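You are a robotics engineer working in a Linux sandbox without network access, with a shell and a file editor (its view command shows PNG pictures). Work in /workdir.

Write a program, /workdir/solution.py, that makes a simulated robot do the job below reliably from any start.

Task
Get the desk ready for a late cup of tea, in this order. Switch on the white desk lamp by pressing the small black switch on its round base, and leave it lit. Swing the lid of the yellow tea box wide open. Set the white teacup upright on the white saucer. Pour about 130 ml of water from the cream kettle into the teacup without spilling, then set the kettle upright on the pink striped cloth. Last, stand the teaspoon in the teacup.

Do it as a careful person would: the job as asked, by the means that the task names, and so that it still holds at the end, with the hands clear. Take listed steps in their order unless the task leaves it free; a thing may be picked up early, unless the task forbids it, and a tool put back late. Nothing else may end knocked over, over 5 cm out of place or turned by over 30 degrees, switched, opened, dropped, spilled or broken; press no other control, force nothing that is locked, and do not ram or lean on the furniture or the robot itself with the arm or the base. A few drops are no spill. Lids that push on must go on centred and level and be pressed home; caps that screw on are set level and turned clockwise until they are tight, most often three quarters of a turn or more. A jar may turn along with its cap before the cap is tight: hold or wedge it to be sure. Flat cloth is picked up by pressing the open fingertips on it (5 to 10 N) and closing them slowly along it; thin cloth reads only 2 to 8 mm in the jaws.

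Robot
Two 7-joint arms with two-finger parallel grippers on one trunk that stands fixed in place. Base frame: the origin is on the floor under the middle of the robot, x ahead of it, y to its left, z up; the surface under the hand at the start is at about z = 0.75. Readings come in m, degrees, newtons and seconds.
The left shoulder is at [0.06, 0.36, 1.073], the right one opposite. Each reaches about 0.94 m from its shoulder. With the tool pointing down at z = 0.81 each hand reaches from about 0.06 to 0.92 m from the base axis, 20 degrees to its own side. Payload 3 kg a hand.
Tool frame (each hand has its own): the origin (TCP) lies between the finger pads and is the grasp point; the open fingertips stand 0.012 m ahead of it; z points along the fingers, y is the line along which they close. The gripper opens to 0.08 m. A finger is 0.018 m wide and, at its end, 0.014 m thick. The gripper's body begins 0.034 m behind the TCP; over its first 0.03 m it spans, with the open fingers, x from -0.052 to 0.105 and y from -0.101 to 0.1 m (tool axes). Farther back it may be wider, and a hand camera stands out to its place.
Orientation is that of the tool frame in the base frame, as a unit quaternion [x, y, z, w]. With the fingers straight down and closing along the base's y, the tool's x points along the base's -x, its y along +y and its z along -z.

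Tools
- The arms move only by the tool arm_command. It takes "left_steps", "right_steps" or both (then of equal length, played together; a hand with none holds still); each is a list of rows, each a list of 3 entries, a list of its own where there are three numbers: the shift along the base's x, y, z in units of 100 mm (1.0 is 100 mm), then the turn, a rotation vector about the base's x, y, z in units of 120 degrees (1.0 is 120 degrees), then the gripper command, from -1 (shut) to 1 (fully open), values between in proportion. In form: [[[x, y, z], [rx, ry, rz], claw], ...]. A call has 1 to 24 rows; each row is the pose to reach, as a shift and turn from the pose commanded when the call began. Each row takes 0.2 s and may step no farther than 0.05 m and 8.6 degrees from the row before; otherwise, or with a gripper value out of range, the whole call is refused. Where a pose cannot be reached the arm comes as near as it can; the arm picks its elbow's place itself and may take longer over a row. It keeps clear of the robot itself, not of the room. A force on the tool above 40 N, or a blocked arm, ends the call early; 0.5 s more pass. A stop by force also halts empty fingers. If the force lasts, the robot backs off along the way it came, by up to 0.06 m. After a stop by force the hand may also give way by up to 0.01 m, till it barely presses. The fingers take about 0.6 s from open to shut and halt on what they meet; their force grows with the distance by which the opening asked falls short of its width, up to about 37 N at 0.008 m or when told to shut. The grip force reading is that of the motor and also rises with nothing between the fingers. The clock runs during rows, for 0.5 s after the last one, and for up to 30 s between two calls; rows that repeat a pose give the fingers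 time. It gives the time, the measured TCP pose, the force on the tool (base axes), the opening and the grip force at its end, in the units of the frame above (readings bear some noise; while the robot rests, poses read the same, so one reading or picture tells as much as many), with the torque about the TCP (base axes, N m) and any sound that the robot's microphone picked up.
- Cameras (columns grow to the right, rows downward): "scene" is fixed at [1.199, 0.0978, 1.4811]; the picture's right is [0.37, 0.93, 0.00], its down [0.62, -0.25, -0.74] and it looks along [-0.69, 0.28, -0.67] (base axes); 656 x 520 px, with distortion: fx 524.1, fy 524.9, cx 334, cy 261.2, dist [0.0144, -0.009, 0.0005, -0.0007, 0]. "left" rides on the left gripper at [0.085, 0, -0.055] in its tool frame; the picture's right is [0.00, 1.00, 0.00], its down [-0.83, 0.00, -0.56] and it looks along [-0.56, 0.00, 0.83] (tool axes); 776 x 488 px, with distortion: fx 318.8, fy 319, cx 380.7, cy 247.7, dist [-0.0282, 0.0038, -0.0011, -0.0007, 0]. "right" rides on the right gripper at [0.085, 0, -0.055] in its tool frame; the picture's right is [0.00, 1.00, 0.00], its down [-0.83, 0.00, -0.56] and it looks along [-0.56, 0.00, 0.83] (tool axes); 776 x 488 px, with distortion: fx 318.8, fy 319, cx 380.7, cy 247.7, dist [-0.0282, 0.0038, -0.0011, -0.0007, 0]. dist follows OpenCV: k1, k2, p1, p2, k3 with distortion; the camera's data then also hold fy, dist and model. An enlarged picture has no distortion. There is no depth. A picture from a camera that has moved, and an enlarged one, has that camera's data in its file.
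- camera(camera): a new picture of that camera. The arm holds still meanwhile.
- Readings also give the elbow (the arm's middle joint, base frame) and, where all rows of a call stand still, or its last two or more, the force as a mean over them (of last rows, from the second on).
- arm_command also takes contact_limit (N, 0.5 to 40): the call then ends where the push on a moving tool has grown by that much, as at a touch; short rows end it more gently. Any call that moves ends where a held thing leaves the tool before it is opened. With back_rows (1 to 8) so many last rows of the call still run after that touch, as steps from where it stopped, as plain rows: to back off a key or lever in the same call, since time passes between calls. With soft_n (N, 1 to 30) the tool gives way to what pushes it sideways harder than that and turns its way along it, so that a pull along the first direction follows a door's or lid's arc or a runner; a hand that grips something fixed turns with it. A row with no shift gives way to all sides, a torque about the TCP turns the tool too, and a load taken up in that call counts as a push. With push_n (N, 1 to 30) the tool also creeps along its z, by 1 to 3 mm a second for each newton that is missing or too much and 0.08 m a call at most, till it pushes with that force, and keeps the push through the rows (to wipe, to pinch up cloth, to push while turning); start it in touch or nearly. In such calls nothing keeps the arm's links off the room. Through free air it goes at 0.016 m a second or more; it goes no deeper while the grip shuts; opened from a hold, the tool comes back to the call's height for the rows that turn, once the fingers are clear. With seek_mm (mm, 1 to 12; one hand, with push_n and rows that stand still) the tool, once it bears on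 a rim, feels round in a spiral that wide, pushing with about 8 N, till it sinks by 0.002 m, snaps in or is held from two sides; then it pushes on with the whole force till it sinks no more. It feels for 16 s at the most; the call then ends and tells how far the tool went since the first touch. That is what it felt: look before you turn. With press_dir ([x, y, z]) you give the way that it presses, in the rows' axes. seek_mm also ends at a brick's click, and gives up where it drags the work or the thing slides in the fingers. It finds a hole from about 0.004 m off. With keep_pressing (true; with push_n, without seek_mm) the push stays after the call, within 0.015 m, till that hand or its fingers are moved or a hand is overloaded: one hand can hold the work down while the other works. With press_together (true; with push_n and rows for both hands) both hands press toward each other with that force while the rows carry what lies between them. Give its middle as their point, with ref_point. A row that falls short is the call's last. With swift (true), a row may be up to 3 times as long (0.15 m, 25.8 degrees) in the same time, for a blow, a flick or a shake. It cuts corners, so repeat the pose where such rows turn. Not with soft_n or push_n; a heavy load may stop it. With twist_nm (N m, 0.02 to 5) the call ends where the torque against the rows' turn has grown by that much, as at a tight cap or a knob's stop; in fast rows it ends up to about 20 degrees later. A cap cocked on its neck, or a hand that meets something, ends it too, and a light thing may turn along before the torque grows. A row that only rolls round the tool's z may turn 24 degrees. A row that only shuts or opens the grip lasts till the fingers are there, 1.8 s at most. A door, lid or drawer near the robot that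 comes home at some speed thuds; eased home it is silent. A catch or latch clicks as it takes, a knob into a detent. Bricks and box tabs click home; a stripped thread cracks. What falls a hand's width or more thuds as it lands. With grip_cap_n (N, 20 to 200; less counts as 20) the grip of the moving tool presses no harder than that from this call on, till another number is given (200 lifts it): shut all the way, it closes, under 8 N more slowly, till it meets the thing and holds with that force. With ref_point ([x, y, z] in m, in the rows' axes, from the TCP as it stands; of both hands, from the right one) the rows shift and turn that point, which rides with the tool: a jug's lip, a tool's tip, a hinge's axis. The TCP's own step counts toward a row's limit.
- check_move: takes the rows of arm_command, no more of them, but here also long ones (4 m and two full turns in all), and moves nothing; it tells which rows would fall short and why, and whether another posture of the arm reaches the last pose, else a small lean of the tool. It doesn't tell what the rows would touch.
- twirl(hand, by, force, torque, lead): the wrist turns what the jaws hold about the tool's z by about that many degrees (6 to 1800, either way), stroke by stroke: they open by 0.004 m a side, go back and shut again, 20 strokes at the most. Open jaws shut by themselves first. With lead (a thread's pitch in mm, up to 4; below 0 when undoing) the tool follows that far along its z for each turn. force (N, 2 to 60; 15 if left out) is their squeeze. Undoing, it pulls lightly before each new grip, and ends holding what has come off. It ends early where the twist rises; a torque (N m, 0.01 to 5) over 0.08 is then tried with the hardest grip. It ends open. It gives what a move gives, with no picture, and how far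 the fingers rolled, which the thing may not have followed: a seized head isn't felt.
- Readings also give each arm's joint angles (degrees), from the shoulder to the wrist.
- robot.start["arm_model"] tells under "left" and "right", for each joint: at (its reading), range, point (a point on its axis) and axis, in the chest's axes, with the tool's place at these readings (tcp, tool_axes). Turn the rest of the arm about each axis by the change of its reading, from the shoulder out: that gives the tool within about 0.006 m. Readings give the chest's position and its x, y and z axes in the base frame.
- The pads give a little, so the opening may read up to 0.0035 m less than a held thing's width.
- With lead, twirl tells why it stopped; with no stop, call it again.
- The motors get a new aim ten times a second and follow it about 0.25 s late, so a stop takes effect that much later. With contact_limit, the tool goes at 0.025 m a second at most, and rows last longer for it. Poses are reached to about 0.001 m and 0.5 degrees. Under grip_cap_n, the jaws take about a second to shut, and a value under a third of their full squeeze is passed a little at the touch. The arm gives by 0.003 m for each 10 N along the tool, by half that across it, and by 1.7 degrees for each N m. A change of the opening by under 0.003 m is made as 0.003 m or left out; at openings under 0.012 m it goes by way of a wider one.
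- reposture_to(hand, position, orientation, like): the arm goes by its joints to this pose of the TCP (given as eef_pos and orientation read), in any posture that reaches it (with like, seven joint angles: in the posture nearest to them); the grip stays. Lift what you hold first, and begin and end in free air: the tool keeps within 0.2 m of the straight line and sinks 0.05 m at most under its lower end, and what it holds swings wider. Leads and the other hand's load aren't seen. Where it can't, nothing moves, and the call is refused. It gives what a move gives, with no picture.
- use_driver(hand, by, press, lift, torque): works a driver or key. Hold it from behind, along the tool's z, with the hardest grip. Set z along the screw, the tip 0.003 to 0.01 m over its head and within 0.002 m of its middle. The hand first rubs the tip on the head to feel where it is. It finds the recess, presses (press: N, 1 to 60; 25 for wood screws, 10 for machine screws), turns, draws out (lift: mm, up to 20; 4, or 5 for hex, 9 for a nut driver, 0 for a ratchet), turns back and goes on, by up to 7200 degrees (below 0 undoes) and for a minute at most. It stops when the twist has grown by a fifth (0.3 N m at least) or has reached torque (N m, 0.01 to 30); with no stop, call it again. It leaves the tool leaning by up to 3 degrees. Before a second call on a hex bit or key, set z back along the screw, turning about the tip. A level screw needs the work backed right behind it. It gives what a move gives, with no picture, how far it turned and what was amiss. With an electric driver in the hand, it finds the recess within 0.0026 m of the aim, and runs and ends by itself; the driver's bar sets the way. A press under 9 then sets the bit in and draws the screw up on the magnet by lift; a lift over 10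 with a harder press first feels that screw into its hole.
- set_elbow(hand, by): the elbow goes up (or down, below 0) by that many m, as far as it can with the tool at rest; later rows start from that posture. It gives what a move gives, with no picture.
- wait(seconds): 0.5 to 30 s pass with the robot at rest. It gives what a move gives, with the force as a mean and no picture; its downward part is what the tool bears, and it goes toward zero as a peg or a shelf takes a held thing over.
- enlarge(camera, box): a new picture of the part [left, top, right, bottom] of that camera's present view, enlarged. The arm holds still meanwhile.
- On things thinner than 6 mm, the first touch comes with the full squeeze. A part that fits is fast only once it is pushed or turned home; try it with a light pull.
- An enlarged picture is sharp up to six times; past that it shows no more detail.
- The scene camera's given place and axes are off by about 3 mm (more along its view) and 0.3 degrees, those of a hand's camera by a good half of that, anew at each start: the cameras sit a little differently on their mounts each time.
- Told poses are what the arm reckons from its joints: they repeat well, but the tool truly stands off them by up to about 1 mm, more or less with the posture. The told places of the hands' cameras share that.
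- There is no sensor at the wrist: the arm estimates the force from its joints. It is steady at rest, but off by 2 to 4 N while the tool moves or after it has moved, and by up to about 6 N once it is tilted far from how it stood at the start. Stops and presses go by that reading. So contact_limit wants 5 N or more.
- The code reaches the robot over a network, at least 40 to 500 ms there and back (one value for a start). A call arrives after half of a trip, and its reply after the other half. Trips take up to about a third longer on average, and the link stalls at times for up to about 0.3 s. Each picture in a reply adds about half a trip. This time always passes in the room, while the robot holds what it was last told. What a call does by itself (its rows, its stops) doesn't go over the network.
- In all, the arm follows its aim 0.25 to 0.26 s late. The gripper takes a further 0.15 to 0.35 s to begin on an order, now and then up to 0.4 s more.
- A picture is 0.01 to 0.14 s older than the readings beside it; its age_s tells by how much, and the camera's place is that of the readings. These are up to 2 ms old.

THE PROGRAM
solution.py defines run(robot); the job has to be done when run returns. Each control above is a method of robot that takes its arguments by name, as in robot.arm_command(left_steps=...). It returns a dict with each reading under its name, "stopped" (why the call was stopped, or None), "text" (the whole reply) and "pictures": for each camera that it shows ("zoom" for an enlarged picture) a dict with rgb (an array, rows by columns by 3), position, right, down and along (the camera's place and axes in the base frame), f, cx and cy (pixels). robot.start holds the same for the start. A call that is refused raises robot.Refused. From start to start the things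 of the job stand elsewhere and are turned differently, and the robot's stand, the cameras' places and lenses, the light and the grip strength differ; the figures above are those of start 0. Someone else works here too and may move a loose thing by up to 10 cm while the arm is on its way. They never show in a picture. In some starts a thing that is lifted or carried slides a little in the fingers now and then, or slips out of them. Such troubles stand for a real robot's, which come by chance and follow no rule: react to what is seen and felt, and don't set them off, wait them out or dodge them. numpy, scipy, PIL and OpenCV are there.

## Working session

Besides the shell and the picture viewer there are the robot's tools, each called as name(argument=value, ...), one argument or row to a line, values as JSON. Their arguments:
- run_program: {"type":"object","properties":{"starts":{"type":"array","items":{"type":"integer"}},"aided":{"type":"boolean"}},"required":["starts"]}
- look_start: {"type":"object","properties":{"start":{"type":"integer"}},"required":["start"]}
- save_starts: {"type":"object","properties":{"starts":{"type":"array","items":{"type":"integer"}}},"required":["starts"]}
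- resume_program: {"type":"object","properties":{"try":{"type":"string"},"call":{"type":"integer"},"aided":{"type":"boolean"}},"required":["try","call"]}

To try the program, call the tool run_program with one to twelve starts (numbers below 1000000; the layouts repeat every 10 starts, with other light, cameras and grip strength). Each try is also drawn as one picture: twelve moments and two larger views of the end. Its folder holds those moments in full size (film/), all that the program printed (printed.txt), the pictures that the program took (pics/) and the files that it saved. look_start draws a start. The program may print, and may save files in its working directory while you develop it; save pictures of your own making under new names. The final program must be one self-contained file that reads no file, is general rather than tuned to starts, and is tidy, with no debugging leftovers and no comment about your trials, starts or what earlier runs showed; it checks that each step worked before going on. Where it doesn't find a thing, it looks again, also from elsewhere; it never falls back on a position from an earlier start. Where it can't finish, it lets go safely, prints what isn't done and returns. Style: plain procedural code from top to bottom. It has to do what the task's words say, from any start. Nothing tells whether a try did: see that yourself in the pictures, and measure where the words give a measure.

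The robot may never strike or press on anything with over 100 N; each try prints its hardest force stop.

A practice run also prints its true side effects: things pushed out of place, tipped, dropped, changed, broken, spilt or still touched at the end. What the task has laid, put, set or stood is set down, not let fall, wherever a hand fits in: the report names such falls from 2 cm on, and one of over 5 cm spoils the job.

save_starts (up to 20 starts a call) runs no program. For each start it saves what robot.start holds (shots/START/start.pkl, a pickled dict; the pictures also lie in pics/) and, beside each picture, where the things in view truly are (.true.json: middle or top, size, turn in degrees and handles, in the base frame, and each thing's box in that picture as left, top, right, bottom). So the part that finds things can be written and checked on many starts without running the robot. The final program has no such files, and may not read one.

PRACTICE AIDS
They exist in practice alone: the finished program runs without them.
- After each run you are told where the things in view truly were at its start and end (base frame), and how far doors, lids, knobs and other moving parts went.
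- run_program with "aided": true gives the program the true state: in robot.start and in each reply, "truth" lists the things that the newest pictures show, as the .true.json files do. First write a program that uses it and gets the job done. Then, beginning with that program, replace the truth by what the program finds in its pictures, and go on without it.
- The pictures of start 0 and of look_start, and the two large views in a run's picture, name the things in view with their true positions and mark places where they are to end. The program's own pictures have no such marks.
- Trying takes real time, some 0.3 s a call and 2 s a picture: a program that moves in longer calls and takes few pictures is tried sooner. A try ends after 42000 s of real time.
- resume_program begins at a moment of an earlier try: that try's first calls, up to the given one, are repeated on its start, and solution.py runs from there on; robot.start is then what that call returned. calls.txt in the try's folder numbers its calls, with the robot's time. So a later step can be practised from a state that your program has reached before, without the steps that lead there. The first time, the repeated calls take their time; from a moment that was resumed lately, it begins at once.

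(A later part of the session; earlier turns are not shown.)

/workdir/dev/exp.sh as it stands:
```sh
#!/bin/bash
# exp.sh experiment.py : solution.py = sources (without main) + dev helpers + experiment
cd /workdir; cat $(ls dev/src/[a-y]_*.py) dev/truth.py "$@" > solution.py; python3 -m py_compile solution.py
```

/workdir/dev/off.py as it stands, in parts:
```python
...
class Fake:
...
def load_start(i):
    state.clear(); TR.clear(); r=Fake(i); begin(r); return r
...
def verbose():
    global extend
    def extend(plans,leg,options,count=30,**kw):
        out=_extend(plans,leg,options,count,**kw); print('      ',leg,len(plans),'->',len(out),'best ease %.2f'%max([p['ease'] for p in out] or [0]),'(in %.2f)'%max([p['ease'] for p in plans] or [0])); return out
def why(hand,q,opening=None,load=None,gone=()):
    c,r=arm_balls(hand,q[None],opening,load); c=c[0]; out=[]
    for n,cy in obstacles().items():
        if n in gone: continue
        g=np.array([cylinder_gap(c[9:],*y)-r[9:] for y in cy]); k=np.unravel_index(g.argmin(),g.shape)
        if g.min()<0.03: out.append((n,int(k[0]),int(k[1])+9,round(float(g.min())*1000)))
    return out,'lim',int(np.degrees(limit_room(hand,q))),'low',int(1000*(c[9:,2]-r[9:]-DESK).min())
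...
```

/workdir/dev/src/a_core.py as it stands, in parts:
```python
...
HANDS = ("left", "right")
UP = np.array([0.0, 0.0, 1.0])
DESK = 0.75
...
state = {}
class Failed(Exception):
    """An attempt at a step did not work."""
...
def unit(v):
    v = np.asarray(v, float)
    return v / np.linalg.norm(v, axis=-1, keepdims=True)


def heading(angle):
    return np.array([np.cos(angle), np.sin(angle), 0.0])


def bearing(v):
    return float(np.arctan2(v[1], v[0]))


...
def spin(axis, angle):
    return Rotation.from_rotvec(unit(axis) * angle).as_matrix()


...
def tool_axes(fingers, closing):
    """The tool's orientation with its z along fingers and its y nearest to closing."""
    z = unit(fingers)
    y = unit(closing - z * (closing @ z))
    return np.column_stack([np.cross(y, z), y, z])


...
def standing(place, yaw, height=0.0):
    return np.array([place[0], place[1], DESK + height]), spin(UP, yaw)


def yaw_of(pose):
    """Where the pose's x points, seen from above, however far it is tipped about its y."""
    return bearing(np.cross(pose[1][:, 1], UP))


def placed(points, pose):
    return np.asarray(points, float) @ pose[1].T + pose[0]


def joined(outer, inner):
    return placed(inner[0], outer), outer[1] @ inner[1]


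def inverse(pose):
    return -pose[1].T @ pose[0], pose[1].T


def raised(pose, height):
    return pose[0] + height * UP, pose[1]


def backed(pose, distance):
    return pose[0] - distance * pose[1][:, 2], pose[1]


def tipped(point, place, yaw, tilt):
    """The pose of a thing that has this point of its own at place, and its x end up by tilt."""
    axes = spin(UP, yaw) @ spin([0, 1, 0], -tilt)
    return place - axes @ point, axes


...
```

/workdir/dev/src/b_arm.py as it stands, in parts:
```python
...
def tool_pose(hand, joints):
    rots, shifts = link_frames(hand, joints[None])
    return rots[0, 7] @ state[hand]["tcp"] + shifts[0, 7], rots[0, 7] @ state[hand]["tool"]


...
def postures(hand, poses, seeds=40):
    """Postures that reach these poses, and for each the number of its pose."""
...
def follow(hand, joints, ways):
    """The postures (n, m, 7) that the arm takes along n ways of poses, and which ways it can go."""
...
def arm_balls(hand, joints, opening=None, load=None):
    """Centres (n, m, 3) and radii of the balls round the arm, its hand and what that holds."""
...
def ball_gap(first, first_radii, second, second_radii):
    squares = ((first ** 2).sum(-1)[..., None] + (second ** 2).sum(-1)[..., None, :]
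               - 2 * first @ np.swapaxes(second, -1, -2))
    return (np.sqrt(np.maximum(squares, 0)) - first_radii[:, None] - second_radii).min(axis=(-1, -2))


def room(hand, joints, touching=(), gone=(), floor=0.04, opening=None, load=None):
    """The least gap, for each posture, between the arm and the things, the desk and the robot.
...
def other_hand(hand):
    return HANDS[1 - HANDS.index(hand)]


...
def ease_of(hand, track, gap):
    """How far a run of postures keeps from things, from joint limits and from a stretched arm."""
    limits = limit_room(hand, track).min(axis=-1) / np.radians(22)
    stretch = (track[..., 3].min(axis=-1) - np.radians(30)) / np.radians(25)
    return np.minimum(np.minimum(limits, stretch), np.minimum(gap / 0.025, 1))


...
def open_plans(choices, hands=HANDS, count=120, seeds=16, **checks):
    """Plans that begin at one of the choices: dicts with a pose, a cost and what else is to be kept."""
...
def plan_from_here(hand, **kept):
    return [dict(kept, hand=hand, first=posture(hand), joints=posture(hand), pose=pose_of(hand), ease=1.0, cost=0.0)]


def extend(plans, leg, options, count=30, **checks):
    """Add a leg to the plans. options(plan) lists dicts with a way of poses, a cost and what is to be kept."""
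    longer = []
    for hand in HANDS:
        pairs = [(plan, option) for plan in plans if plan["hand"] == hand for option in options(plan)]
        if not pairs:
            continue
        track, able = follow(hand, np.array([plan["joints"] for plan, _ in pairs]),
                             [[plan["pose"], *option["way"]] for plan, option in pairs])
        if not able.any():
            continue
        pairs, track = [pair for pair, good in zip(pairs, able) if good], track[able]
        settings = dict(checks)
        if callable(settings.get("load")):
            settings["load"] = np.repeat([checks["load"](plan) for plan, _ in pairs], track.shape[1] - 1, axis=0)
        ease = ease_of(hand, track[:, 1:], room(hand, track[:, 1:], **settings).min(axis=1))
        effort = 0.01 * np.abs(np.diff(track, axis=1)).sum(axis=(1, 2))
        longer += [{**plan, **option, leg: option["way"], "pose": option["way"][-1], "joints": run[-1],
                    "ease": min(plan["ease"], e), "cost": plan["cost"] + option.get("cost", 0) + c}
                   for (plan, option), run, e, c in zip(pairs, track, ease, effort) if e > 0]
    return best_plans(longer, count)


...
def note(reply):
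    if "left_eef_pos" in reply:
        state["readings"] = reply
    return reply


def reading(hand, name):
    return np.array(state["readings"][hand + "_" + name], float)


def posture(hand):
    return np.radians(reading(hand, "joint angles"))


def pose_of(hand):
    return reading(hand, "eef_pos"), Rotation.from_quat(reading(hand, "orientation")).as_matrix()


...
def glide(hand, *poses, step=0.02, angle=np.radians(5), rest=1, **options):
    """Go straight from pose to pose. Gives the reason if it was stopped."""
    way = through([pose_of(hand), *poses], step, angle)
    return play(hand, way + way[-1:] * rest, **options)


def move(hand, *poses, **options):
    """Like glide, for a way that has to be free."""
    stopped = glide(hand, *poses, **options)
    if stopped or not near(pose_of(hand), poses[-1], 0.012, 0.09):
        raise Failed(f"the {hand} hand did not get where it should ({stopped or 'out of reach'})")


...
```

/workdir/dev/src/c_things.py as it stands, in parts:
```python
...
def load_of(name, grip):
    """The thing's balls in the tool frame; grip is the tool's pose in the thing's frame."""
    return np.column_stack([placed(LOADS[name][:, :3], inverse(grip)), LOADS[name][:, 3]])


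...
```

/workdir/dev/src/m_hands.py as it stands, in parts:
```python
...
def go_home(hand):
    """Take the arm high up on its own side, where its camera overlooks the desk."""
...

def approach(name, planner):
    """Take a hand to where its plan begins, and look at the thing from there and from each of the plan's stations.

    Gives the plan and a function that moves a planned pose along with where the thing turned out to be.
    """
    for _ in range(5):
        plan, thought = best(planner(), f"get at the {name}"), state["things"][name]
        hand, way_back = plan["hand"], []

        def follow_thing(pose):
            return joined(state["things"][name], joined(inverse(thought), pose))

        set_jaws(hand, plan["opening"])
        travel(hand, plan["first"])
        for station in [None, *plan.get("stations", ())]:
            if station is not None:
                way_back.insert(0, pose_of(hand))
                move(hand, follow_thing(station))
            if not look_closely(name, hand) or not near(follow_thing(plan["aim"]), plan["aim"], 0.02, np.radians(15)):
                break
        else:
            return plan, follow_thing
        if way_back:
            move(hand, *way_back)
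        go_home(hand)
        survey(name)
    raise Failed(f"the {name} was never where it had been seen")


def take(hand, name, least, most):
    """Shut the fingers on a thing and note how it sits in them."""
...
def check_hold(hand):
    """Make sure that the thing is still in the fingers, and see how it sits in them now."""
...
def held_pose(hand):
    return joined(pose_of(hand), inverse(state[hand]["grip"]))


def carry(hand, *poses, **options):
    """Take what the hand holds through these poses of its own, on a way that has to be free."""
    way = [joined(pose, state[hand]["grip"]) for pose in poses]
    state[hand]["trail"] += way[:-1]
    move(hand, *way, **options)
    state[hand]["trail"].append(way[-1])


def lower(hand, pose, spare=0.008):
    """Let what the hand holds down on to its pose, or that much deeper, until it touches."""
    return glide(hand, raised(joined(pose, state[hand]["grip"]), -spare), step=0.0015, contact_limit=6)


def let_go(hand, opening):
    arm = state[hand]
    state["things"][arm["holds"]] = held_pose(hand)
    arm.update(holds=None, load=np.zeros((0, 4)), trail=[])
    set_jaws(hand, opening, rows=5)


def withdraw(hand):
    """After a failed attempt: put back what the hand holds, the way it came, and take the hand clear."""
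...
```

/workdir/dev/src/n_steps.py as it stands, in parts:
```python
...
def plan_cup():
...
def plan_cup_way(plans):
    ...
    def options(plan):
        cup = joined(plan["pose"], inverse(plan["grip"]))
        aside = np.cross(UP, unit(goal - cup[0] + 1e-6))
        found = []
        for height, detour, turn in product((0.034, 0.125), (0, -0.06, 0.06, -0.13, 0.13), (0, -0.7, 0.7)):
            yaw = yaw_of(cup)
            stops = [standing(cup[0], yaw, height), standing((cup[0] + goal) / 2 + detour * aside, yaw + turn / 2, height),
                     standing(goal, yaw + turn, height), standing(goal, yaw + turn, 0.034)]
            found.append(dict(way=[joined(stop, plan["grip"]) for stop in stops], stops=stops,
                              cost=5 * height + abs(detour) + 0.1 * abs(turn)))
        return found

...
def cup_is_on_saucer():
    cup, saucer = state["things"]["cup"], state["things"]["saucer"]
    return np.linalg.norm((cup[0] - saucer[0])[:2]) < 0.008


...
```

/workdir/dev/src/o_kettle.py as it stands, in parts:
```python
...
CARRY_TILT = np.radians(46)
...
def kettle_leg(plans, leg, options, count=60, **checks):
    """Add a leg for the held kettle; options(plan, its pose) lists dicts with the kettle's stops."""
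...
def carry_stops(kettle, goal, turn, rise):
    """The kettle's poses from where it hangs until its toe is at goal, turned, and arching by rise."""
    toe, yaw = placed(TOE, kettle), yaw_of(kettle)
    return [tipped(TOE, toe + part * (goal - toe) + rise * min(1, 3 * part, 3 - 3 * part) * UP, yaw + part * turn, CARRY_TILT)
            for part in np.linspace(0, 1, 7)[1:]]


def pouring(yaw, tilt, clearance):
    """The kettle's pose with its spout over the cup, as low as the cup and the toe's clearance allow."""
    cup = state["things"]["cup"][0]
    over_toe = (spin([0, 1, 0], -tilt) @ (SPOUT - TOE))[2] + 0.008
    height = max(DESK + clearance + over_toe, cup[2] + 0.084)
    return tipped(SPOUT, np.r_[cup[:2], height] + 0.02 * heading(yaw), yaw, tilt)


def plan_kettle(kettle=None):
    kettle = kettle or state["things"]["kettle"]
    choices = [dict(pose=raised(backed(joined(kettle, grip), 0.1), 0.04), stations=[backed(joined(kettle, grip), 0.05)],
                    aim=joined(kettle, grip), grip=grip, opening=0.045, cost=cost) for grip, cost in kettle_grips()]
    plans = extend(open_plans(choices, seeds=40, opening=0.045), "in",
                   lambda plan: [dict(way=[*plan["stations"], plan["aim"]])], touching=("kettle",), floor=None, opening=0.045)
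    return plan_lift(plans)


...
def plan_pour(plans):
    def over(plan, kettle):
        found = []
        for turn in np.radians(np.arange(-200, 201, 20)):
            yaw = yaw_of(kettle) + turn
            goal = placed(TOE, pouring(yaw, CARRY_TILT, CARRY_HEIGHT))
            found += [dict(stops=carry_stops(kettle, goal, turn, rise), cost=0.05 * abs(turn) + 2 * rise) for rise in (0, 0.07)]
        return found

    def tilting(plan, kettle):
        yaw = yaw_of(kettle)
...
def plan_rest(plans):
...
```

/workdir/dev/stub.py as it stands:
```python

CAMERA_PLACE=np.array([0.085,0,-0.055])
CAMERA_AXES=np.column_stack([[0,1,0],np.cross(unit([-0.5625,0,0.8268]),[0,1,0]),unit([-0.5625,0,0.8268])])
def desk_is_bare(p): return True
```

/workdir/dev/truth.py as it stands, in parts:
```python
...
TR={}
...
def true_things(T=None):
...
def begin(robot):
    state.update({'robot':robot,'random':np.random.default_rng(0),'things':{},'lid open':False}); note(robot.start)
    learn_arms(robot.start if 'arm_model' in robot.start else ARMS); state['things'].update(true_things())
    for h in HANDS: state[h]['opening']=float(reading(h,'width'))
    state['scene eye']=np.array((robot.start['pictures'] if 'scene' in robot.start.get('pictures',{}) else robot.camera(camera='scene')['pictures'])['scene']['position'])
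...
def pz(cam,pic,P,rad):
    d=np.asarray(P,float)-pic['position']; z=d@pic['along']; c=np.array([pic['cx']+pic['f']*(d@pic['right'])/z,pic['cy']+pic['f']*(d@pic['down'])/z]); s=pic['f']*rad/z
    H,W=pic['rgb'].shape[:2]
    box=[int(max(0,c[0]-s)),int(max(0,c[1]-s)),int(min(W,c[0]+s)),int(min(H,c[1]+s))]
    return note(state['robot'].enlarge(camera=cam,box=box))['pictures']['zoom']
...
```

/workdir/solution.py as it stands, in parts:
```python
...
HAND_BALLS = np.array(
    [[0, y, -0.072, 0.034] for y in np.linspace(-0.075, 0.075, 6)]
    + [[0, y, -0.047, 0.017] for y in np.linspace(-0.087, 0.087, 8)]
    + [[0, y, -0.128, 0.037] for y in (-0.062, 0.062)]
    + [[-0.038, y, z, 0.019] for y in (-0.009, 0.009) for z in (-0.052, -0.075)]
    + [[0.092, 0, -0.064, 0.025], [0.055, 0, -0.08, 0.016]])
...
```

```bash
cd /workdir; python3 - <<'E'
p='/workdir/dev/src/o_kettle.py'; s=open(p).read()
s=s.replace('''def plan_kettle(kettle=None):
    kettle = kettle or state["things"]["kettle"]
''','''def plan_kettle():
    kettle = state["things"]["kettle"]
''')
s+='''

def plan_kettle_turn(least):
    """A plan to turn the kettle where it stands, by the top of its handle, so that it can be lifted with more ease."""
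    kettle, choices = state["things"]["kettle"], []
    for lean, side in product(np.radians([0, 15, 30]), (1, -1)):
        grip = np.array([0.088, 0, 0.183]), tool_axes([-np.sin(lean), 0, -np.cos(lean)], np.array([0, side, 0.0]))
        choices.append(dict(pose=backed(joined(kettle, grip), 0.08), aim=joined(kettle, grip), grip=grip, opening=0.05,
                            cost=0.2 * lean))
    plans = extend(open_plans(choices, seeds=40, opening=0.05), "in", lambda plan: [dict(way=[plan["aim"]])],
                   touching=("kettle",), floor=None, opening=0.05)
    chosen = []
    for turn in np.radians([30, -30, 60, -60, 90, -90, 120, -120, 150, -150, 180]):
        stops = [standing(kettle[0], yaw_of(kettle) + part * turn) for part in np.linspace(0, 1, 13)[1:]]
        turning = extend(kettle_leg(plans, "turn", lambda plan, pose: [dict(stops=stops)]), "out",
                         lambda plan: [dict(way=[backed(plan["pose"], 0.08)])], gone=("kettle",), floor=None, opening=0.05)
        if not turning:
            continue
        state["things"]["kettle"] = stops[-1]
        ease = min(turning[0]["ease"] + 0.3, max([plan["ease"] for plan in plan_kettle()], default=0))
        state["things"]["kettle"] = kettle
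        if ease > least + 0.1:
            least, chosen = ease, turning
        if least > 0.75:
            break
    return chosen


def turn_kettle(first_plans):
    plan, follow_thing = approach("kettle", lambda: plan_kettle_turn(0), first_plans)
    hand = plan["hand"]
    move(hand, follow_thing(plan["aim"]), step=0.008, contact_limit=10)
    stops = [follow_thing(stop) for stop in plan["turn stops"]]
    take(hand, "kettle", 0.018, 0.028)
    carry(hand, *stops, step=0.008, angle=0.06, rest=2)
    let_go(hand, 0.05)
    move(hand, backed(pose_of(hand), 0.08), step=0.01)
    look_closely("kettle", hand)
    go_home(hand)


def lift_kettle():
    """Take the kettle by its handle, after turning it if it stands awkwardly. Gives the hand."""
    plans = plan_kettle()
    for _ in range(2):
        ease = plans[0]["ease"] if plans else 0
        turning = plan_kettle_turn(ease) if ease < 0.5 else []
        if not turning:
            break
        turn_kettle(turning)
        plans = plan_kettle()
    plan, follow_thing = approach("kettle", plan_kettle, plans)
    hand = plan["hand"]
    move(hand, follow_thing(plan["aim"]), step=0.008, contact_limit=10)
    stops = [follow_thing(stop) for stop in plan["lift stops"]]
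    take(hand, "kettle", 0.018, 0.028)
    carry(hand, *stops, step=0.012, angle=0.045, rest=2)
    return hand


def bring_kettle_to_cup(hand):
    """Gives the plan that the pouring is to follow."""
    for _ in range(4):
        check_hold(hand)
        survey("cup", "saucer")
        if not cup_is_on_saucer():
            raise Failed("the cup no longer stands on the saucer")
        plan, cup = best(plan_pour(plan_from_here(hand, grip=state[hand]["grip"])), "bring the kettle to the cup"), state["things"]["cup"]
        carry(hand, *plan["over stops"], step=0.014, angle=0.06, rest=2)
        check_hold(hand)
        survey("cup")
        if np.linalg.norm(state["things"]["cup"][0] - cup[0]) < 0.015:
            return plan
    raise Failed("the cup was never where it had been seen")


def set_kettle_on_cloth(hand):
    for _ in range(4):
        check_hold(hand)
        survey("cloth")
        plan, cloth = best(plan_rest(plan_from_here(hand, grip=state[hand]["grip"])), "bring the kettle to the cloth"), state["things"]["cloth"]
        carry(hand, *plan["rest stops"], step=0.014, angle=0.06, rest=2)
        check_hold(hand)
        survey("cloth")
        if np.linalg.norm(state["things"]["cloth"][0] - cloth[0]) < 0.02:
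            break
    landing = plan["land stops"]
    carry(hand, raised(landing[0], 0.012), step=0.008, angle=0.03)
    lower(hand, landing[0], spare=0.012)
    toe, yaw = placed(TOE, held_pose(hand)), yaw_of(landing[0])
    carry(hand, *[tipped(TOE, toe, yaw, tilt) for tilt in np.linspace(CARRY_TILT, 0.05, 8)[1:]], step=0.012, angle=0.045)
    carry(hand, tipped(TOE, toe, yaw, 0), angle=0.015, rest=2)
    let_go(hand, 0.045)
    move(hand, backed(pose_of(hand), 0.05), step=0.008)
    look_closely("kettle", hand)
    move(hand, raised(backed(pose_of(hand), 0.04), 0.04))
    go_home(hand)


def pour_and_rest():
    hand = lift_kettle()
    pour(hand, bring_kettle_to_cup(hand))
    set_kettle_on_cloth(hand)
'''
open(p,'w').write(s)
p='/workdir/dev/src/m_hands.py'; s=open(p).read()
s=s.replace('def approach(name, planner):','def approach(name, planner, plans=None):').replace('''best(planner(), f"get at the {name}"), state["things"][name]
        hand, way_back = plan["hand"], []''','''best(plans or planner(), f"get at the {name}"), state["things"][name]
        hand, way_back, plans = plan["hand"], [], None''')
open(p,'w').write(s)
E
cat > dev/src/q_spoon.py <<'E'


# ---------------------------------------------------------------- the spoon

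def spoon_in_cup(yaw, pitch, height=0.0):
    """The spoon's pose with its tip on the cup's floor, its handle raised by pitch."""
    return tipped(SPOON_TIP, state["things"]["cup"][0] + (0.009 + height) * UP + 0.006 * heading(yaw), yaw, -pitch)


def plan_spoon():
    spoon, choices = state["things"]["spoon"], []
    for lean in np.radians([12, 0, 22]):
        axes = tool_axes([np.sin(lean), 0, -np.cos(lean)], np.array([0, 1.0, 0]))
        grip = np.array([-0.024, 0, 0.001 + 0.009 * np.sin(lean)]) - axes @ [0, 0, 0.012], axes
        choices.append(dict(pose=backed(joined(spoon, grip), 0.07), aim=joined(spoon, grip), grip=grip, opening=0.024,
                            cost=abs(lean - 0.2)))
    plans = extend(open_plans(choices, seeds=80, opening=0.024), "down", lambda plan: [dict(way=[plan["aim"]])],
                   floor=None, opening=0.024)
    return plan_spoon_way(plans)


def plan_spoon_way(plans):
    def over(plan):
        spoon, found = joined(plan["pose"], inverse(plan["grip"])), []
        tip, yaw = placed(SPOON_TIP, spoon), yaw_of(spoon)
        for turn, height in product(np.radians(np.arange(-180, 181, 20)), (0.085, 0.16)):
            above = spoon_in_cup(yaw + turn, np.radians(58), 0.07)
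            goal = np.r_[placed(SPOON_TIP, above)[:2], DESK + height]
            stops = [tipped(SPOON_TIP, np.r_[(tip + part * (goal - tip))[:2], goal[2]], yaw + part * turn, -part * np.radians(58))
                     for part in np.linspace(0, 1, 5)] + [above]
            found.append(dict(way=[joined(stop, plan["grip"]) for stop in stops], stops=stops, yaw=yaw + turn,
                              cost=0.05 * abs(turn) + 2 * height))
        return found

    def into(plan):
        way = [joined(spoon_in_cup(plan["yaw"], np.radians(pitch)), plan["grip"]) for pitch in (58, 54)]
        return [dict(way=way + [backed(way[-1], 0.06)])]

    plans = extend(plans, "over", over, floor=None, opening=0.006, load=lambda plan: load_of("spoon", plan["grip"]))
    return extend(plans, "into", into, touching=("cup",), floor=None, opening=0.02)


def stand_spoon_in_cup():
    plan, follow_thing = approach("spoon", plan_spoon)
    hand, aim = plan["hand"], follow_thing(plan["aim"])
    move(hand, raised(aim, 0.008), step=0.01, contact_limit=10)
    if glide(hand, raised(aim, -0.005), step=0.001, contact_limit=6):
        move(hand, raised(pose_of(hand), 0.0015))
    take(hand, "spoon", 0.001, 0.012)
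    carry(hand, raised(held_pose(hand), 0.015), step=0.005)
    for _ in range(4):
        check_hold(hand)
        survey("cup")
        plan, cup = best(plan_spoon_way(plan_from_here(hand, grip=state[hand]["grip"])), "bring the spoon to the cup"), state["things"]["cup"]
        carry(hand, *plan["stops"], step=0.015, angle=0.08)
        check_hold(hand)
        if look_closely("cup", hand) and np.linalg.norm(state["things"]["cup"][0] - cup[0]) < 0.015:
            break
    else:
        raise Failed("the cup was never where it had been seen")
    carry(hand, *[spoon_in_cup(plan["yaw"], np.radians(58), height) for height in (0.07, 0.012)], step=0.008)
    carry(hand, spoon_in_cup(plan["yaw"], np.radians(54)), step=0.003, angle=0.02, rest=2)
    let_go(hand, 0.02)
    move(hand, backed(pose_of(hand), 0.06), step=0.008)
    stands = spoon_stands(hand)
    go_home(hand)
    if not stands:
        raise Failed("the spoon does not stand in the cup")
E
cat >> dev/stub.py <<'E'
import pickle,json
DUMP=[]
def shot(cam,tag):
    r=note(state['robot'].camera(camera=cam)); pic=r['pictures'][cam]
    DUMP.append(dict(cam=cam,tag=tag,position=list(map(float,pic['position'])),truth=dict(TR),lid=state['lid open'],
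        arms={h:dict(q=posture(h),pose=pose_of(h),width=float(reading(h,'width')),holds=state[h]['holds'],grip=state[h].get('grip')) for h in HANDS}))
    pickle.dump(DUMP,open('dump.pkl','wb')); return pic
def refresh(*names):
    T=true_things()
    for n in names or T:
        if n in T and n not in (state['left']['holds'],state['right']['holds']): state['things'][n]=T[n]
def survey(*names):
    for cam in ('scene',)+tuple(n for n in names if n in HANDS): shot(cam,'survey '+' '.join(names))
    refresh()
def look_closely(name,hand):
    shot(hand,'close '+name); refresh(name); return True
def say(tag,*names):
    print('  [%.0f s, %.0f real]'%(state['readings']['clock'],time.time()-T0),tag,*[{k:v for k,v in TR[n].items() if k in('centre','yaw','tilt','now','foot_top_z')} for n in names])
FULL={'cup':'teacup','kettle':'kettle','spoon':'teaspoon'}
def look_at_load(hand):
    n=state[hand]['holds']; shot(hand,'load '+n); p=held_pose(hand)
    say('load %s w %.4f F %s T %s believed %s yaw %.0f tilt %.0f'%(n,reading(hand,'width'),reading(hand,'force'),reading(hand,'torque'),placed([{'cup':0.013,'kettle':0.031,'spoon':0}[n],0,{'cup':0.031,'kettle':0.098,'spoon':0.007}[n]],p).round(3),np.degrees(bearing(p[1][:,0])),np.degrees(np.arccos(p[1][2,2].clip(-1,1)))),FULL[n])
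def lamp_is_lit():
    shot('scene','lit?'); state['presses']=state.get('presses',0)+1; r=state['readings']; say('lit?','desk lamp switch'); return state['presses']>1
def lid_angle(hand):
    shot(hand,'lid angle'); say('lid','tea box lid','tea box'); refresh('box'); return np.radians(TR['tea box lid']['now'])
def spoon_stands(hand):
    shot(hand,'spoon stands'); say('spoon','teaspoon','teacup'); return True
def pour(hand,plan):
    yaw=yaw_of(plan['over stops'][-1]); carry(hand,pouring(yaw,np.radians(50),plan['clearance']),step=0.006,angle=0.03)
    check_hold(hand); shot(other_hand(hand),'pour'); pz('scene',shot('scene','pour'),state['things']['cup'][0]+0.04*UP,0.085)
    carry(hand,plan['over stops'][-1],step=0.008,angle=0.03)
T0=time.time()
_play=play
def play(hand,poses,**o):
    s=_play(hand,poses,**o); r=state['readings']
    extra=[l for l in r['text'].split('\n') if not l.startswith(('left_','right_','chest','clock','stops so','hardest'))]
    if extra: print('     ',extra,'F',reading(hand,'force'),'off',(1000*(pose_of(hand)[0]-poses[-1][0])).round(1))
    return s
_best=best
def best(plans,what):
    p=_best(plans,what); print('  plan',what,p['hand'],'ease %.2f cost %.2f'%(p['ease'],p['cost'])); return p
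E
cat > dev/e20.py <<'E'
def run(robot):
    begin(robot)
    for h in HANDS: go_home(h)
    for c in ('scene',)+HANDS: shot(c,'home')
    for step in (switch_on_lamp,open_tea_box,set_cup_on_saucer,pour_and_rest,stand_spoon_in_cup):
        say(step.__name__)
        try: step()
        except Failed as e:
            print('FAILED',e)
            for h in HANDS: withdraw(h)
        for c in ('scene',)+HANDS: shot(c,'home')
        refresh(); say('   after','kettle','teacup')
E
dev/exp.sh dev/stub.py dev/e20.py
cat > /tmp/p2.py <<'E'
exec(open('/workdir/dev/off.py').read())
travel=fake_travel
def st(i):
    load_start(i); print('start',i)
    for h in HANDS: go_home(h)
for i in range(10):
    st(i); state['lid open']=True; T=state['things']; T['cup']=standing(T['saucer'][0],yaw_of(T['cup']),WELL)
    if i in (1,5,7):
        t=time.time(); P=plan_kettle_turn(0.1); print('   turn',[(p['hand'],round(p['ease'],2),np.degrees(yaw_of(p['turn stops'][-1])).round()) for p in P[:2]],time.time()-t)
    T['kettle']=standing(T['cloth'][0],1.0*i); t=time.time(); P=plan_spoon(); print('   spoon',[(p['hand'],round(p['ease'],2),round(p['cost'],2),np.degrees([yaw_of(T['spoon']),p['yaw']]).round()) for p in P[:2]],time.time()-t)
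E
python3 /tmp/p2.py
```

```text
start 0
   spoon [('left', np.float64(0.14), np.float64(0.53), array([59., 59.])), ('left', np.float64(0.14), np.float64(0.53), array([59., 59.]))] 2.885021448135376
start 1
   turn [('left', np.float64(1.0), np.float64(117.0)), ('left', np.float64(1.0), np.float64(117.0))] 23.90250563621521
   spoon [] 0.15665912628173828
start 2
   spoon [('right', np.float64(0.29), np.float64(0.32), array([90., 90.])), ('right', np.float64(0.29), np.float64(0.33), array([90., 90.]))] 3.3682777881622314
start 3
   spoon [] 0.1656181812286377
start 4
   spoon [] 0.15238738059997559
start 5
   turn [('left', np.float64(0.01), np.float64(105.0)), ('left', np.float64(0.01), np.float64(105.0))] 49.07130527496338
   spoon [('left', np.float64(0.53), np.float64(0.52), array([35., 35.])), ('left', np.float64(0.53), np.float64(0.52), array([35., 35.]))] 3.821873664855957
start 6
   spoon [] 0.1073148250579834
start 7
   turn [('left', np.float64(0.02), np.float64(-151.0)), ('left', np.float64(0.02), np.float64(-151.0))] 44.33588433265686
   spoon [] 3.3486011028289795
start 8
   spoon [('right', np.float64(0.53), np.float64(0.36), array([170., 170.])), ('right', np.float64(0.53), np.float64(0.36), array([170., 170.]))] 2.743257522583008
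start 9
   spoon [] 0.12868309020996094
```

```bash
cd /workdir; cat > /tmp/p2.py <<'E'
exec(open('/workdir/dev/off.py').read())
travel=fake_travel
def st(i):
    load_start(i); print('start',i)
    for h in HANDS: go_home(h)
    state['lid open']=True; T=state['things']; T['cup']=standing(T['saucer'][0],yaw_of(T['cup']),WELL); return T
for i in (0,2,8):
    T=st(i); T['kettle']=standing(T['cloth'][0],-2.2); p=plan_spoon()[0]; q=p['first']; pose=tool_pose(p['hand'],q); print(p['ease'])
    for leg in ('down','over','into'):
        tr,_=follow(p['hand'],q[None],[[pose,*p[leg]]]); ld=load_of('spoon',p['grip']) if leg=='over' else None
        g=room(p['hand'],tr[0],floor=None,opening=0.02,load=ld,touching=('cup',) if leg=='into' else ()); k=g.argmin(); print(leg,k,len(g),g[k].round(3),why(p['hand'],tr[0,k],0.02,ld)); q=tr[0,-1]; pose=p[leg][-1]
verbose()
_pk=plan_kettle
def plan_kettle():
    global extend
    e=extend; extend=_extend; P=_pk(); extend=e; print('   -> kettle at',np.degrees(yaw_of(state['things']['kettle'])).round(),[round(p['ease'],2) for p in P[:1]]); return P
for i in (5,7):
    st(i); P=plan_kettle_turn(0.1)
E
python3 /tmp/p2.py
```

```text
start 0
0.11829239533664035
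down 3 4 0.003 ([('kettle', 1, 49, 3)], 'lim', 38, 'low', 0)
over 4 26 0.003 ([('kettle', 4, 49, 3)], 'lim', 46, 'low', 74)
into 3 8 0.026 ([('cup', 0, 47, 5)], 'lim', 6, 'low', 73)
start 2
0.292592245480901
down 2 4 0.007 ([('kettle', 1, 34, 7)], 'lim', 52, 'low', 24)
over 0 18 0.008 ([('kettle', 1, 34, 8), ('saucer', 0, 60, 10)], 'lim', 53, 'low', -3)
into 4 8 0.063 ([('cup', 0, 51, 16)], 'lim', 46, 'low', 84)
start 8
0.5307078629375853
down 3 4 0.038 ([], 'lim', 47, 'low', 1)
over 14 18 0.013 ([('cup', 0, 60, 13)], 'lim', 41, 'low', 82)
into 4 8 0.019 ([('kettle', 4, 22, 19), ('cup', 0, 53, 16)], 'lim', 39, 'low', 84)
start 5
       in 145 -> 40 best ease 1.00 (in 1.00)
       turn 40 -> 0 best ease 0.00 (in 1.00)
       out 0 -> 0 best ease 0.00 (in 0.00)
       turn 40 -> 0 best ease 0.00 (in 1.00)
       out 0 -> 0 best ease 0.00 (in 0.00)
       turn 40 -> 32 best ease 0.01 (in 1.00)
       out 32 -> 31 best ease 0.01 (in 0.01)
   -> kettle at 105.0 [np.float64(0.32)]
       turn 40 -> 0 best ease 0.00 (in 1.00)
       out 0 -> 0 best ease 0.00 (in 0.00)
       turn 40 -> 0 best ease 0.00 (in 1.00)
       out 0 -> 0 best ease 0.00 (in 0.00)
       turn 40 -> 0 best ease 0.00 (in 1.00)
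       out 0 -> 0 best ease 0.00 (in 0.00)
       turn 40 -> 25 best ease 0.02 (in 1.00)
       out 25 -> 25 best ease 0.02 (in 0.02)
   -> kettle at 165.0 [np.float64(1.0)]
       turn 40 -> 0 best ease 0.00 (in 1.00)
       out 0 -> 0 best ease 0.00 (in 0.00)
       turn 40 -> 20 best ease 0.09 (in 1.00)
       out 20 -> 20 best ease 0.09 (in 0.09)
   -> kettle at -165.0 [np.float64(0.71)]
       turn 40 -> 16 best ease 0.05 (in 1.00)
       out 16 -> 16 best ease 0.05 (in 0.05)
   -> kettle at -105.0 [np.float64(0.78)]
       turn 40 -> 17 best ease 0.03 (in 1.00)
       out 17 -> 17 best ease 0.03 (in 0.03)
   -> kettle at -135.0 [np.float64(0.12)]
start 7
       in 20 -> 8 best ease 0.02 (in 1.00)
       turn 8 -> 6 best ease 0.02 (in 0.02)
       out 6 -> 6 best ease 0.02 (in 0.02)
   -> kettle at -151.0 [np.float64(1.0)]
       turn 8 -> 8 best ease 0.02 (in 0.02)
       out 8 -> 8 best ease 0.02 (in 0.02)
   -> kettle at 149.0 [np.float64(1.0)]
       turn 8 -> 0 best ease 0.00 (in 0.02)
       out 0 -> 0 best ease 0.00 (in 0.00)
       turn 8 -> 8 best ease 0.02 (in 0.02)
       out 8 -> 8 best ease 0.02 (in 0.02)
   -> kettle at 119.0 [np.float64(1.0)]
       turn 8 -> 0 best ease 0.00 (in 0.02)
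       out 0 -> 0 best ease 0.00 (in 0.00)
       turn 8 -> 8 best ease 0.02 (in 0.02)
       out 8 -> 6 best ease 0.02 (in 0.02)
   -> kettle at 89.0 [np.float64(1.0)]
       turn 8 -> 0 best ease 0.00 (in 0.02)
       out 0 -> 0 best ease 0.00 (in 0.00)
       turn 8 -> 0 best ease 0.00 (in 0.02)
       out 0 -> 0 best ease 0.00 (in 0.00)
       turn 8 -> 0 best ease 0.00 (in 0.02)
       out 0 -> 0 best ease 0.00 (in 0.00)
       turn 8 -> 0 best ease 0.00 (in 0.02)
       out 0 -> 0 best ease 0.00 (in 0.00)
       turn 8 -> 0 best ease 0.00 (in 0.02)
       out 0 -> 0 best ease 0.00 (in 0.00)
```

```bash
cd /workdir; python3 - <<'E'
p='/workdir/dev/src/b_arm.py'; s=open(p).read()
s=s.replace('''            settings["load"] = np.repeat([checks["load"](plan) for plan, _ in pairs], track.shape[1] - 1, axis=0)
        ease = ease_of(hand, track[:, 1:], room(hand, track[:, 1:], **settings).min(axis=1))
''','''            settings["load"] = np.repeat([checks["load"](plan) for plan, _ in pairs], track.shape[1], axis=0)
        gap = room(hand, track, **settings)
        # A tight spot at the very beginning is not this leg's fault.
        left_behind = np.clip(np.abs(track - track[:, :1]).sum(axis=2) / 0.5, 0, 1)
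        gap += np.maximum(0.02 - gap[:, :1], 0) * (1 - left_behind)
        ease = ease_of(hand, track[:, 1:], gap.min(axis=1))
''')
open(p,'w').write(s)
p='/workdir/dev/src/o_kettle.py'; s=open(p).read()
s=s.replace('''    for lean, side in product(np.radians([0, 15, 30]), (1, -1)):
        grip = np.array([0.088, 0, 0.183]), tool_axes([-np.sin(lean), 0, -np.cos(lean)], np.array([0, side, 0.0]))
''','''    for lean, roll, side in product(np.radians([0, 15, 30]), np.radians([0, -22, 22]), (1, -1)):
        axes = spin([1, 0, 0], roll) @ tool_axes([-np.sin(lean), 0, -np.cos(lean)], np.array([0, side, 0.0]))
        grip = np.array([0.088, 0, 0.181]) - 0.002 * axes[:, 2], axes
''').replace('cost=0.2 * lean))','cost=0.2 * lean + 0.4 * abs(roll)))').replace('open_plans(choices, seeds=40, opening=0.05)','open_plans(choices, seeds=24, opening=0.05)')
s=s.replace('''            found += [dict(stops=carry_stops(kettle, goal, turn, rise), cost=0.05 * abs(turn) + 2 * rise) for rise in (0, 0.07)]
        return found

    def landing''','''            handle = cloth + 0.11 * heading(yaw_of(kettle) + turn)
            crowding = sum(max(0, 0.25 - np.linalg.norm(handle - state["things"][name][0])) for name in ("spoon", "cup")
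                           if name in state["things"])
            found += [dict(stops=carry_stops(kettle, goal, turn, rise), cost=0.05 * abs(turn) + 2 * (rise + crowding))
                      for rise in (0, 0.07)]
        return found

    def landing''')
open(p,'w').write(s)
p='/workdir/dev/src/n_steps.py'; s=open(p).read()
s=s.replace('''(0, -0.7, 0.7)):
            yaw = yaw_of(cup)
''','''(0, -0.7, 0.7, -1.5, 1.5)):
            yaw = yaw_of(cup)
            crowding = max(0, heading(yaw + turn) @ unit(state["things"].get("kettle", cup)[0] - goal + 1e-6) - 0.3)
''').replace('cost=5 * height + abs(detour) + 0.1 * abs(turn)))','cost=5 * height + abs(detour) + 0.1 * abs(turn) + 0.6 * crowding))')
open(p,'w').write(s)
E
cat > /tmp/p2.py <<'E'
exec(open('/workdir/dev/off.py').read())
travel=fake_travel
def st(i):
    load_start(i); print('start',i)
    for h in HANDS: go_home(h)
    state['lid open']=True; T=state['things']; p=plan_cup()[0]; T['cup']=raised(p['stops'][-1],-0.028); print('cup',p['hand'],round(p['ease'],2),np.degrees(yaw_of(T['cup']))); return T
_pk=plan_kettle
def plan_kettle():
    global extend
    e=extend; extend=_extend; P=_pk(); extend=e; print('   -> kettle at',np.degrees(yaw_of(state['things']['kettle'])).round(),[round(p['ease'],2) for p in P[:1]]); return P
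for i in (5,7,1):
    st(i); plan_kettle(); P=plan_kettle_turn(0.1)
    for p in P[:2]: print(p['hand'],p['ease'],p['grip'][1][:,2],np.degrees(p['first']).round())
E
python3 /tmp/p2.py
```

```text
start 5
cup left 0.33 -48.05633073037653
   -> kettle at 45.0 [np.float64(0.8)]
   -> kettle at 75.0 [np.float64(1.0)]
left 0.7338569630417147 [ 0.  0. -1.] [  26.   -5.   -5.  133.   -1.   51. -114.]
left 0.7335428342978617 [ 0.  0. -1.] [  -1.   -5.   22.  133.    3.   51. -116.]
start 7
cup right 1.0 -92.89295434084238
   -> kettle at 179.0 []
   -> kettle at -151.0 [np.float64(1.0)]
   -> kettle at 149.0 [np.float64(1.0)]
   -> kettle at 119.0 [np.float64(1.0)]
   -> kettle at 89.0 [np.float64(1.0)]
left 0.00024183219564613556 [-0.259  0.    -0.966] [ 53.  35.  34.  84. -37.  68. -85.]
left 0.00024183138104608148 [-0.259  0.    -0.966] [ 45.  40.  46.  83. -45.  71. -81.]
start 1
cup right 1.0 -86.0
   -> kettle at 177.0 [np.float64(0.06)]
   -> kettle at -153.0 [np.float64(0.18)]
   -> kettle at 147.0 [np.float64(0.68)]
left 1.0 [ 0.  0. -1.] [74. 45. -4. 59.  3. 76. 67.]
left 1.0 [ 0.  0. -1.] [68. 45.  5. 59. -4. 76. 70.]
```

```bash
cd /workdir; cat > /tmp/p2.py <<'E'
exec(open('/workdir/dev/off.py').read())
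travel=fake_travel
def st(i):
    load_start(i); print('start',i)
    for h in HANDS: go_home(h)
    state['lid open']=True; T=state['things']; T['cup']=standing(T['saucer'][0],-1.5,WELL); return T
T=st(7); kettle=T['kettle']
def terms(hand,q,opening):
    centres, radii = arm_balls(hand, q[None], opening)
    elbow, wrist, palm, fingers = np.cumsum([len(part) for part in (SHOULDER_BALLS, ELBOW_BALLS, WRIST_BALLS, HAND_BALLS)])
    theirs, their_radii = arm_balls(other_hand(hand), posture(other_hand(hand))[None])
    d=np.linalg.norm(centres[0][elbow:,None]-theirs[0][None],axis=-1)-radii[elbow:,None]-their_radii; k=np.unravel_index(d.argmin(),d.shape)
    return np.array([ball_gap(centres[:, wrist:], radii[wrist:], centres[:, :elbow], radii[:elbow]) - 0.015,ball_gap(centres[:, palm:], radii[palm:], centres[:, elbow:wrist], radii[elbow:wrist]) + 0.01,ball_gap(centres[:, elbow:], radii[elbow:], theirs, their_radii) - 0.02]).ravel(),k[0]+elbow,k[1]
for lean, roll, side in product(np.radians([-10,0, 15]), np.radians([0, -22, 22]), (1, -1)):
    axes = spin([1, 0, 0], roll) @ tool_axes([-np.sin(lean), 0, -np.cos(lean)], np.array([0, side, 0.0]))
    grip = np.array([0.088, 0, 0.181]) - 0.002 * axes[:, 2], axes
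    for h in HANDS:
        q,_=postures(h,[joined(kettle,grip)],60)
        if len(q):
            g=room(h,q,touching=('kettle',),floor=None,opening=0.05); e=ease_of(h,q[:,None],g); k=e.argmax()
            print(np.degrees([lean,roll]).round(),side,h,'%.2f'%e[k],np.degrees(q[k]).round(),why(h,q[k],0.05),terms(h,q[k],0.05))
E
python3 /tmp/p2.py | cut -c1-230
```

```text
start 7
[-10.   0.] 1 left -2.40 [-125.  -43. -157.   78.   -7.   64. -106.] ([('kettle', 5, 49, -24)], 'lim', 6, 'low', 170) (array([0.349, 0.148, 0.063]), np.int64(46), np.int64(5))
[-10.   0.] -1 left 0.45 [ 44.  48.  39.  78. -20.  66.  81.] ([('kettle', 3, 45, 3)], 'lim', 37, 'low', 169) (array([0.359, 0.147, 0.011]), np.int64(49), np.int64(5))
[-10.  22.] 1 left -1.99 [ -89.  -34.  157.   98.   47.   41. -143.] ([('trunk', 0, 14, 9), ('kettle', 5, 49, -21)], 'lim', 6, 'low', 158) (array([0.285, 0.167, 0.037]), np.int64(24), np.int64(5))
[-10.  22.] -1 left -0.02 [-89. -34. 157.  98.  47.  41.  37.] ([('trunk', 0, 14, 9), ('kettle', 3, 47, -4)], 'lim', 6, 'low', 158) (array([0.285, 0.167, 0.01 ]), np.int64(49), np.int64(5))
[0. 0.] 1 left -0.35 [-152.  -92.  -79.   78.  -94.  100.  -76.] ([('kettle', 5, 49, -7)], 'lim', 6, 'low', 170) (array([0.383, 0.127, 0.045]), np.int64(28), np.int64(5))
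[0. 0.] -1 left 0.39 [ 44.  46.  40.  81. -31.  64.  88.] ([('kettle', 6, 53, 8)], 'lim', 30, 'low', 169) (array([0.362, 0.151, 0.01 ]), np.int64(49), np.int64(5))
[  0. -22.] 1 left -0.29 [ -93.  -71.  139.   30.   30.  106. -114.] ([('trunk', 0, 14, 18), ('kettle', 5, 49, -6)], 'lim', 24, 'low', 158) (array([0.348, 0.11 , 0.024]), np.int64(24), np.int64(5))
[  0. -22.] -1 left 0.10 [ 78.  66.  -9.  33.   2. 103.  72.] ([('trunk', 0, 14, 14), ('kettle', 3, 45, 3)], 'lim', 26, 'low', 158) (array([0.356, 0.113, 0.009]), np.int64(49), np.int64(2))
[ 0. 22.] 1 left -0.29 [ 39.  37.  37. 103. -27.  28. -93.] ([('kettle', 5, 49, -6)], 'lim', 60, 'low', 158) (array([0.335, 0.165, 0.043]), np.int64(28), np.int64(5))
[ 0. 22.] -1 left 0.35 [ 28.  45.  51. 101. -45.  33.  97.] ([('kettle', 3, 47, 3)], 'lim', 21, 'low', 158) (array([0.349, 0.168, 0.009]), np.int64(49), np.int64(5))
[15.  0.] 1 left 0.14 [-151.  -92.  -80.   83. -108.  105.  -73.] ([('kettle', 6, 51, 8)], 'lim', 6, 'low', 170) (array([0.378, 0.124, 0.003]), np.int64(27), np.int64(5))
[15.  0.] -1 left -0.18 [-151.  -92.  -80.   83. -108.  105.  107.] ([('kettle', 6, 53, 8)], 'lim', 6, 'low', 170) (array([ 0.378,  0.124, -0.005]), np.int64(49), np.int64(2))
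[ 15. -22.] 1 left 0.30 [ 51.  76.  76.  49. -84. 112. -88.] ([('kettle', 6, 51, 8)], 'lim', 22, 'low', 158) (array([0.384, 0.106, 0.007]), np.int64(24), np.int64(5))
[ 15. -22.] -1 left -0.34 [ 69.  57.  20.  52. -34.  94.  83.] ([('trunk', 0, 14, 28), ('kettle', 6, 53, 8)], 'lim', 35, 'low', 158) (array([ 0.374,  0.124, -0.009]), np.int64(49), np.int64(2))
[15. 22.] 1 left 0.04 [ 18.  61.  72. 100. -89.  56. -57.] ([('kettle', 6, 51, 8)], 'lim', 37, 'low', 158) (array([0.363, 0.175, 0.001]), np.int64(27), np.int64(5))
[15. 22.] -1 left 0.03 [ 46.  35.  30. 103. -52.  29. 112.] ([('kettle', 6, 53, 8)], 'lim', 6, 'low', 158) (array([0.349, 0.176, 0.001]), np.int64(49), np.int64(2))
```

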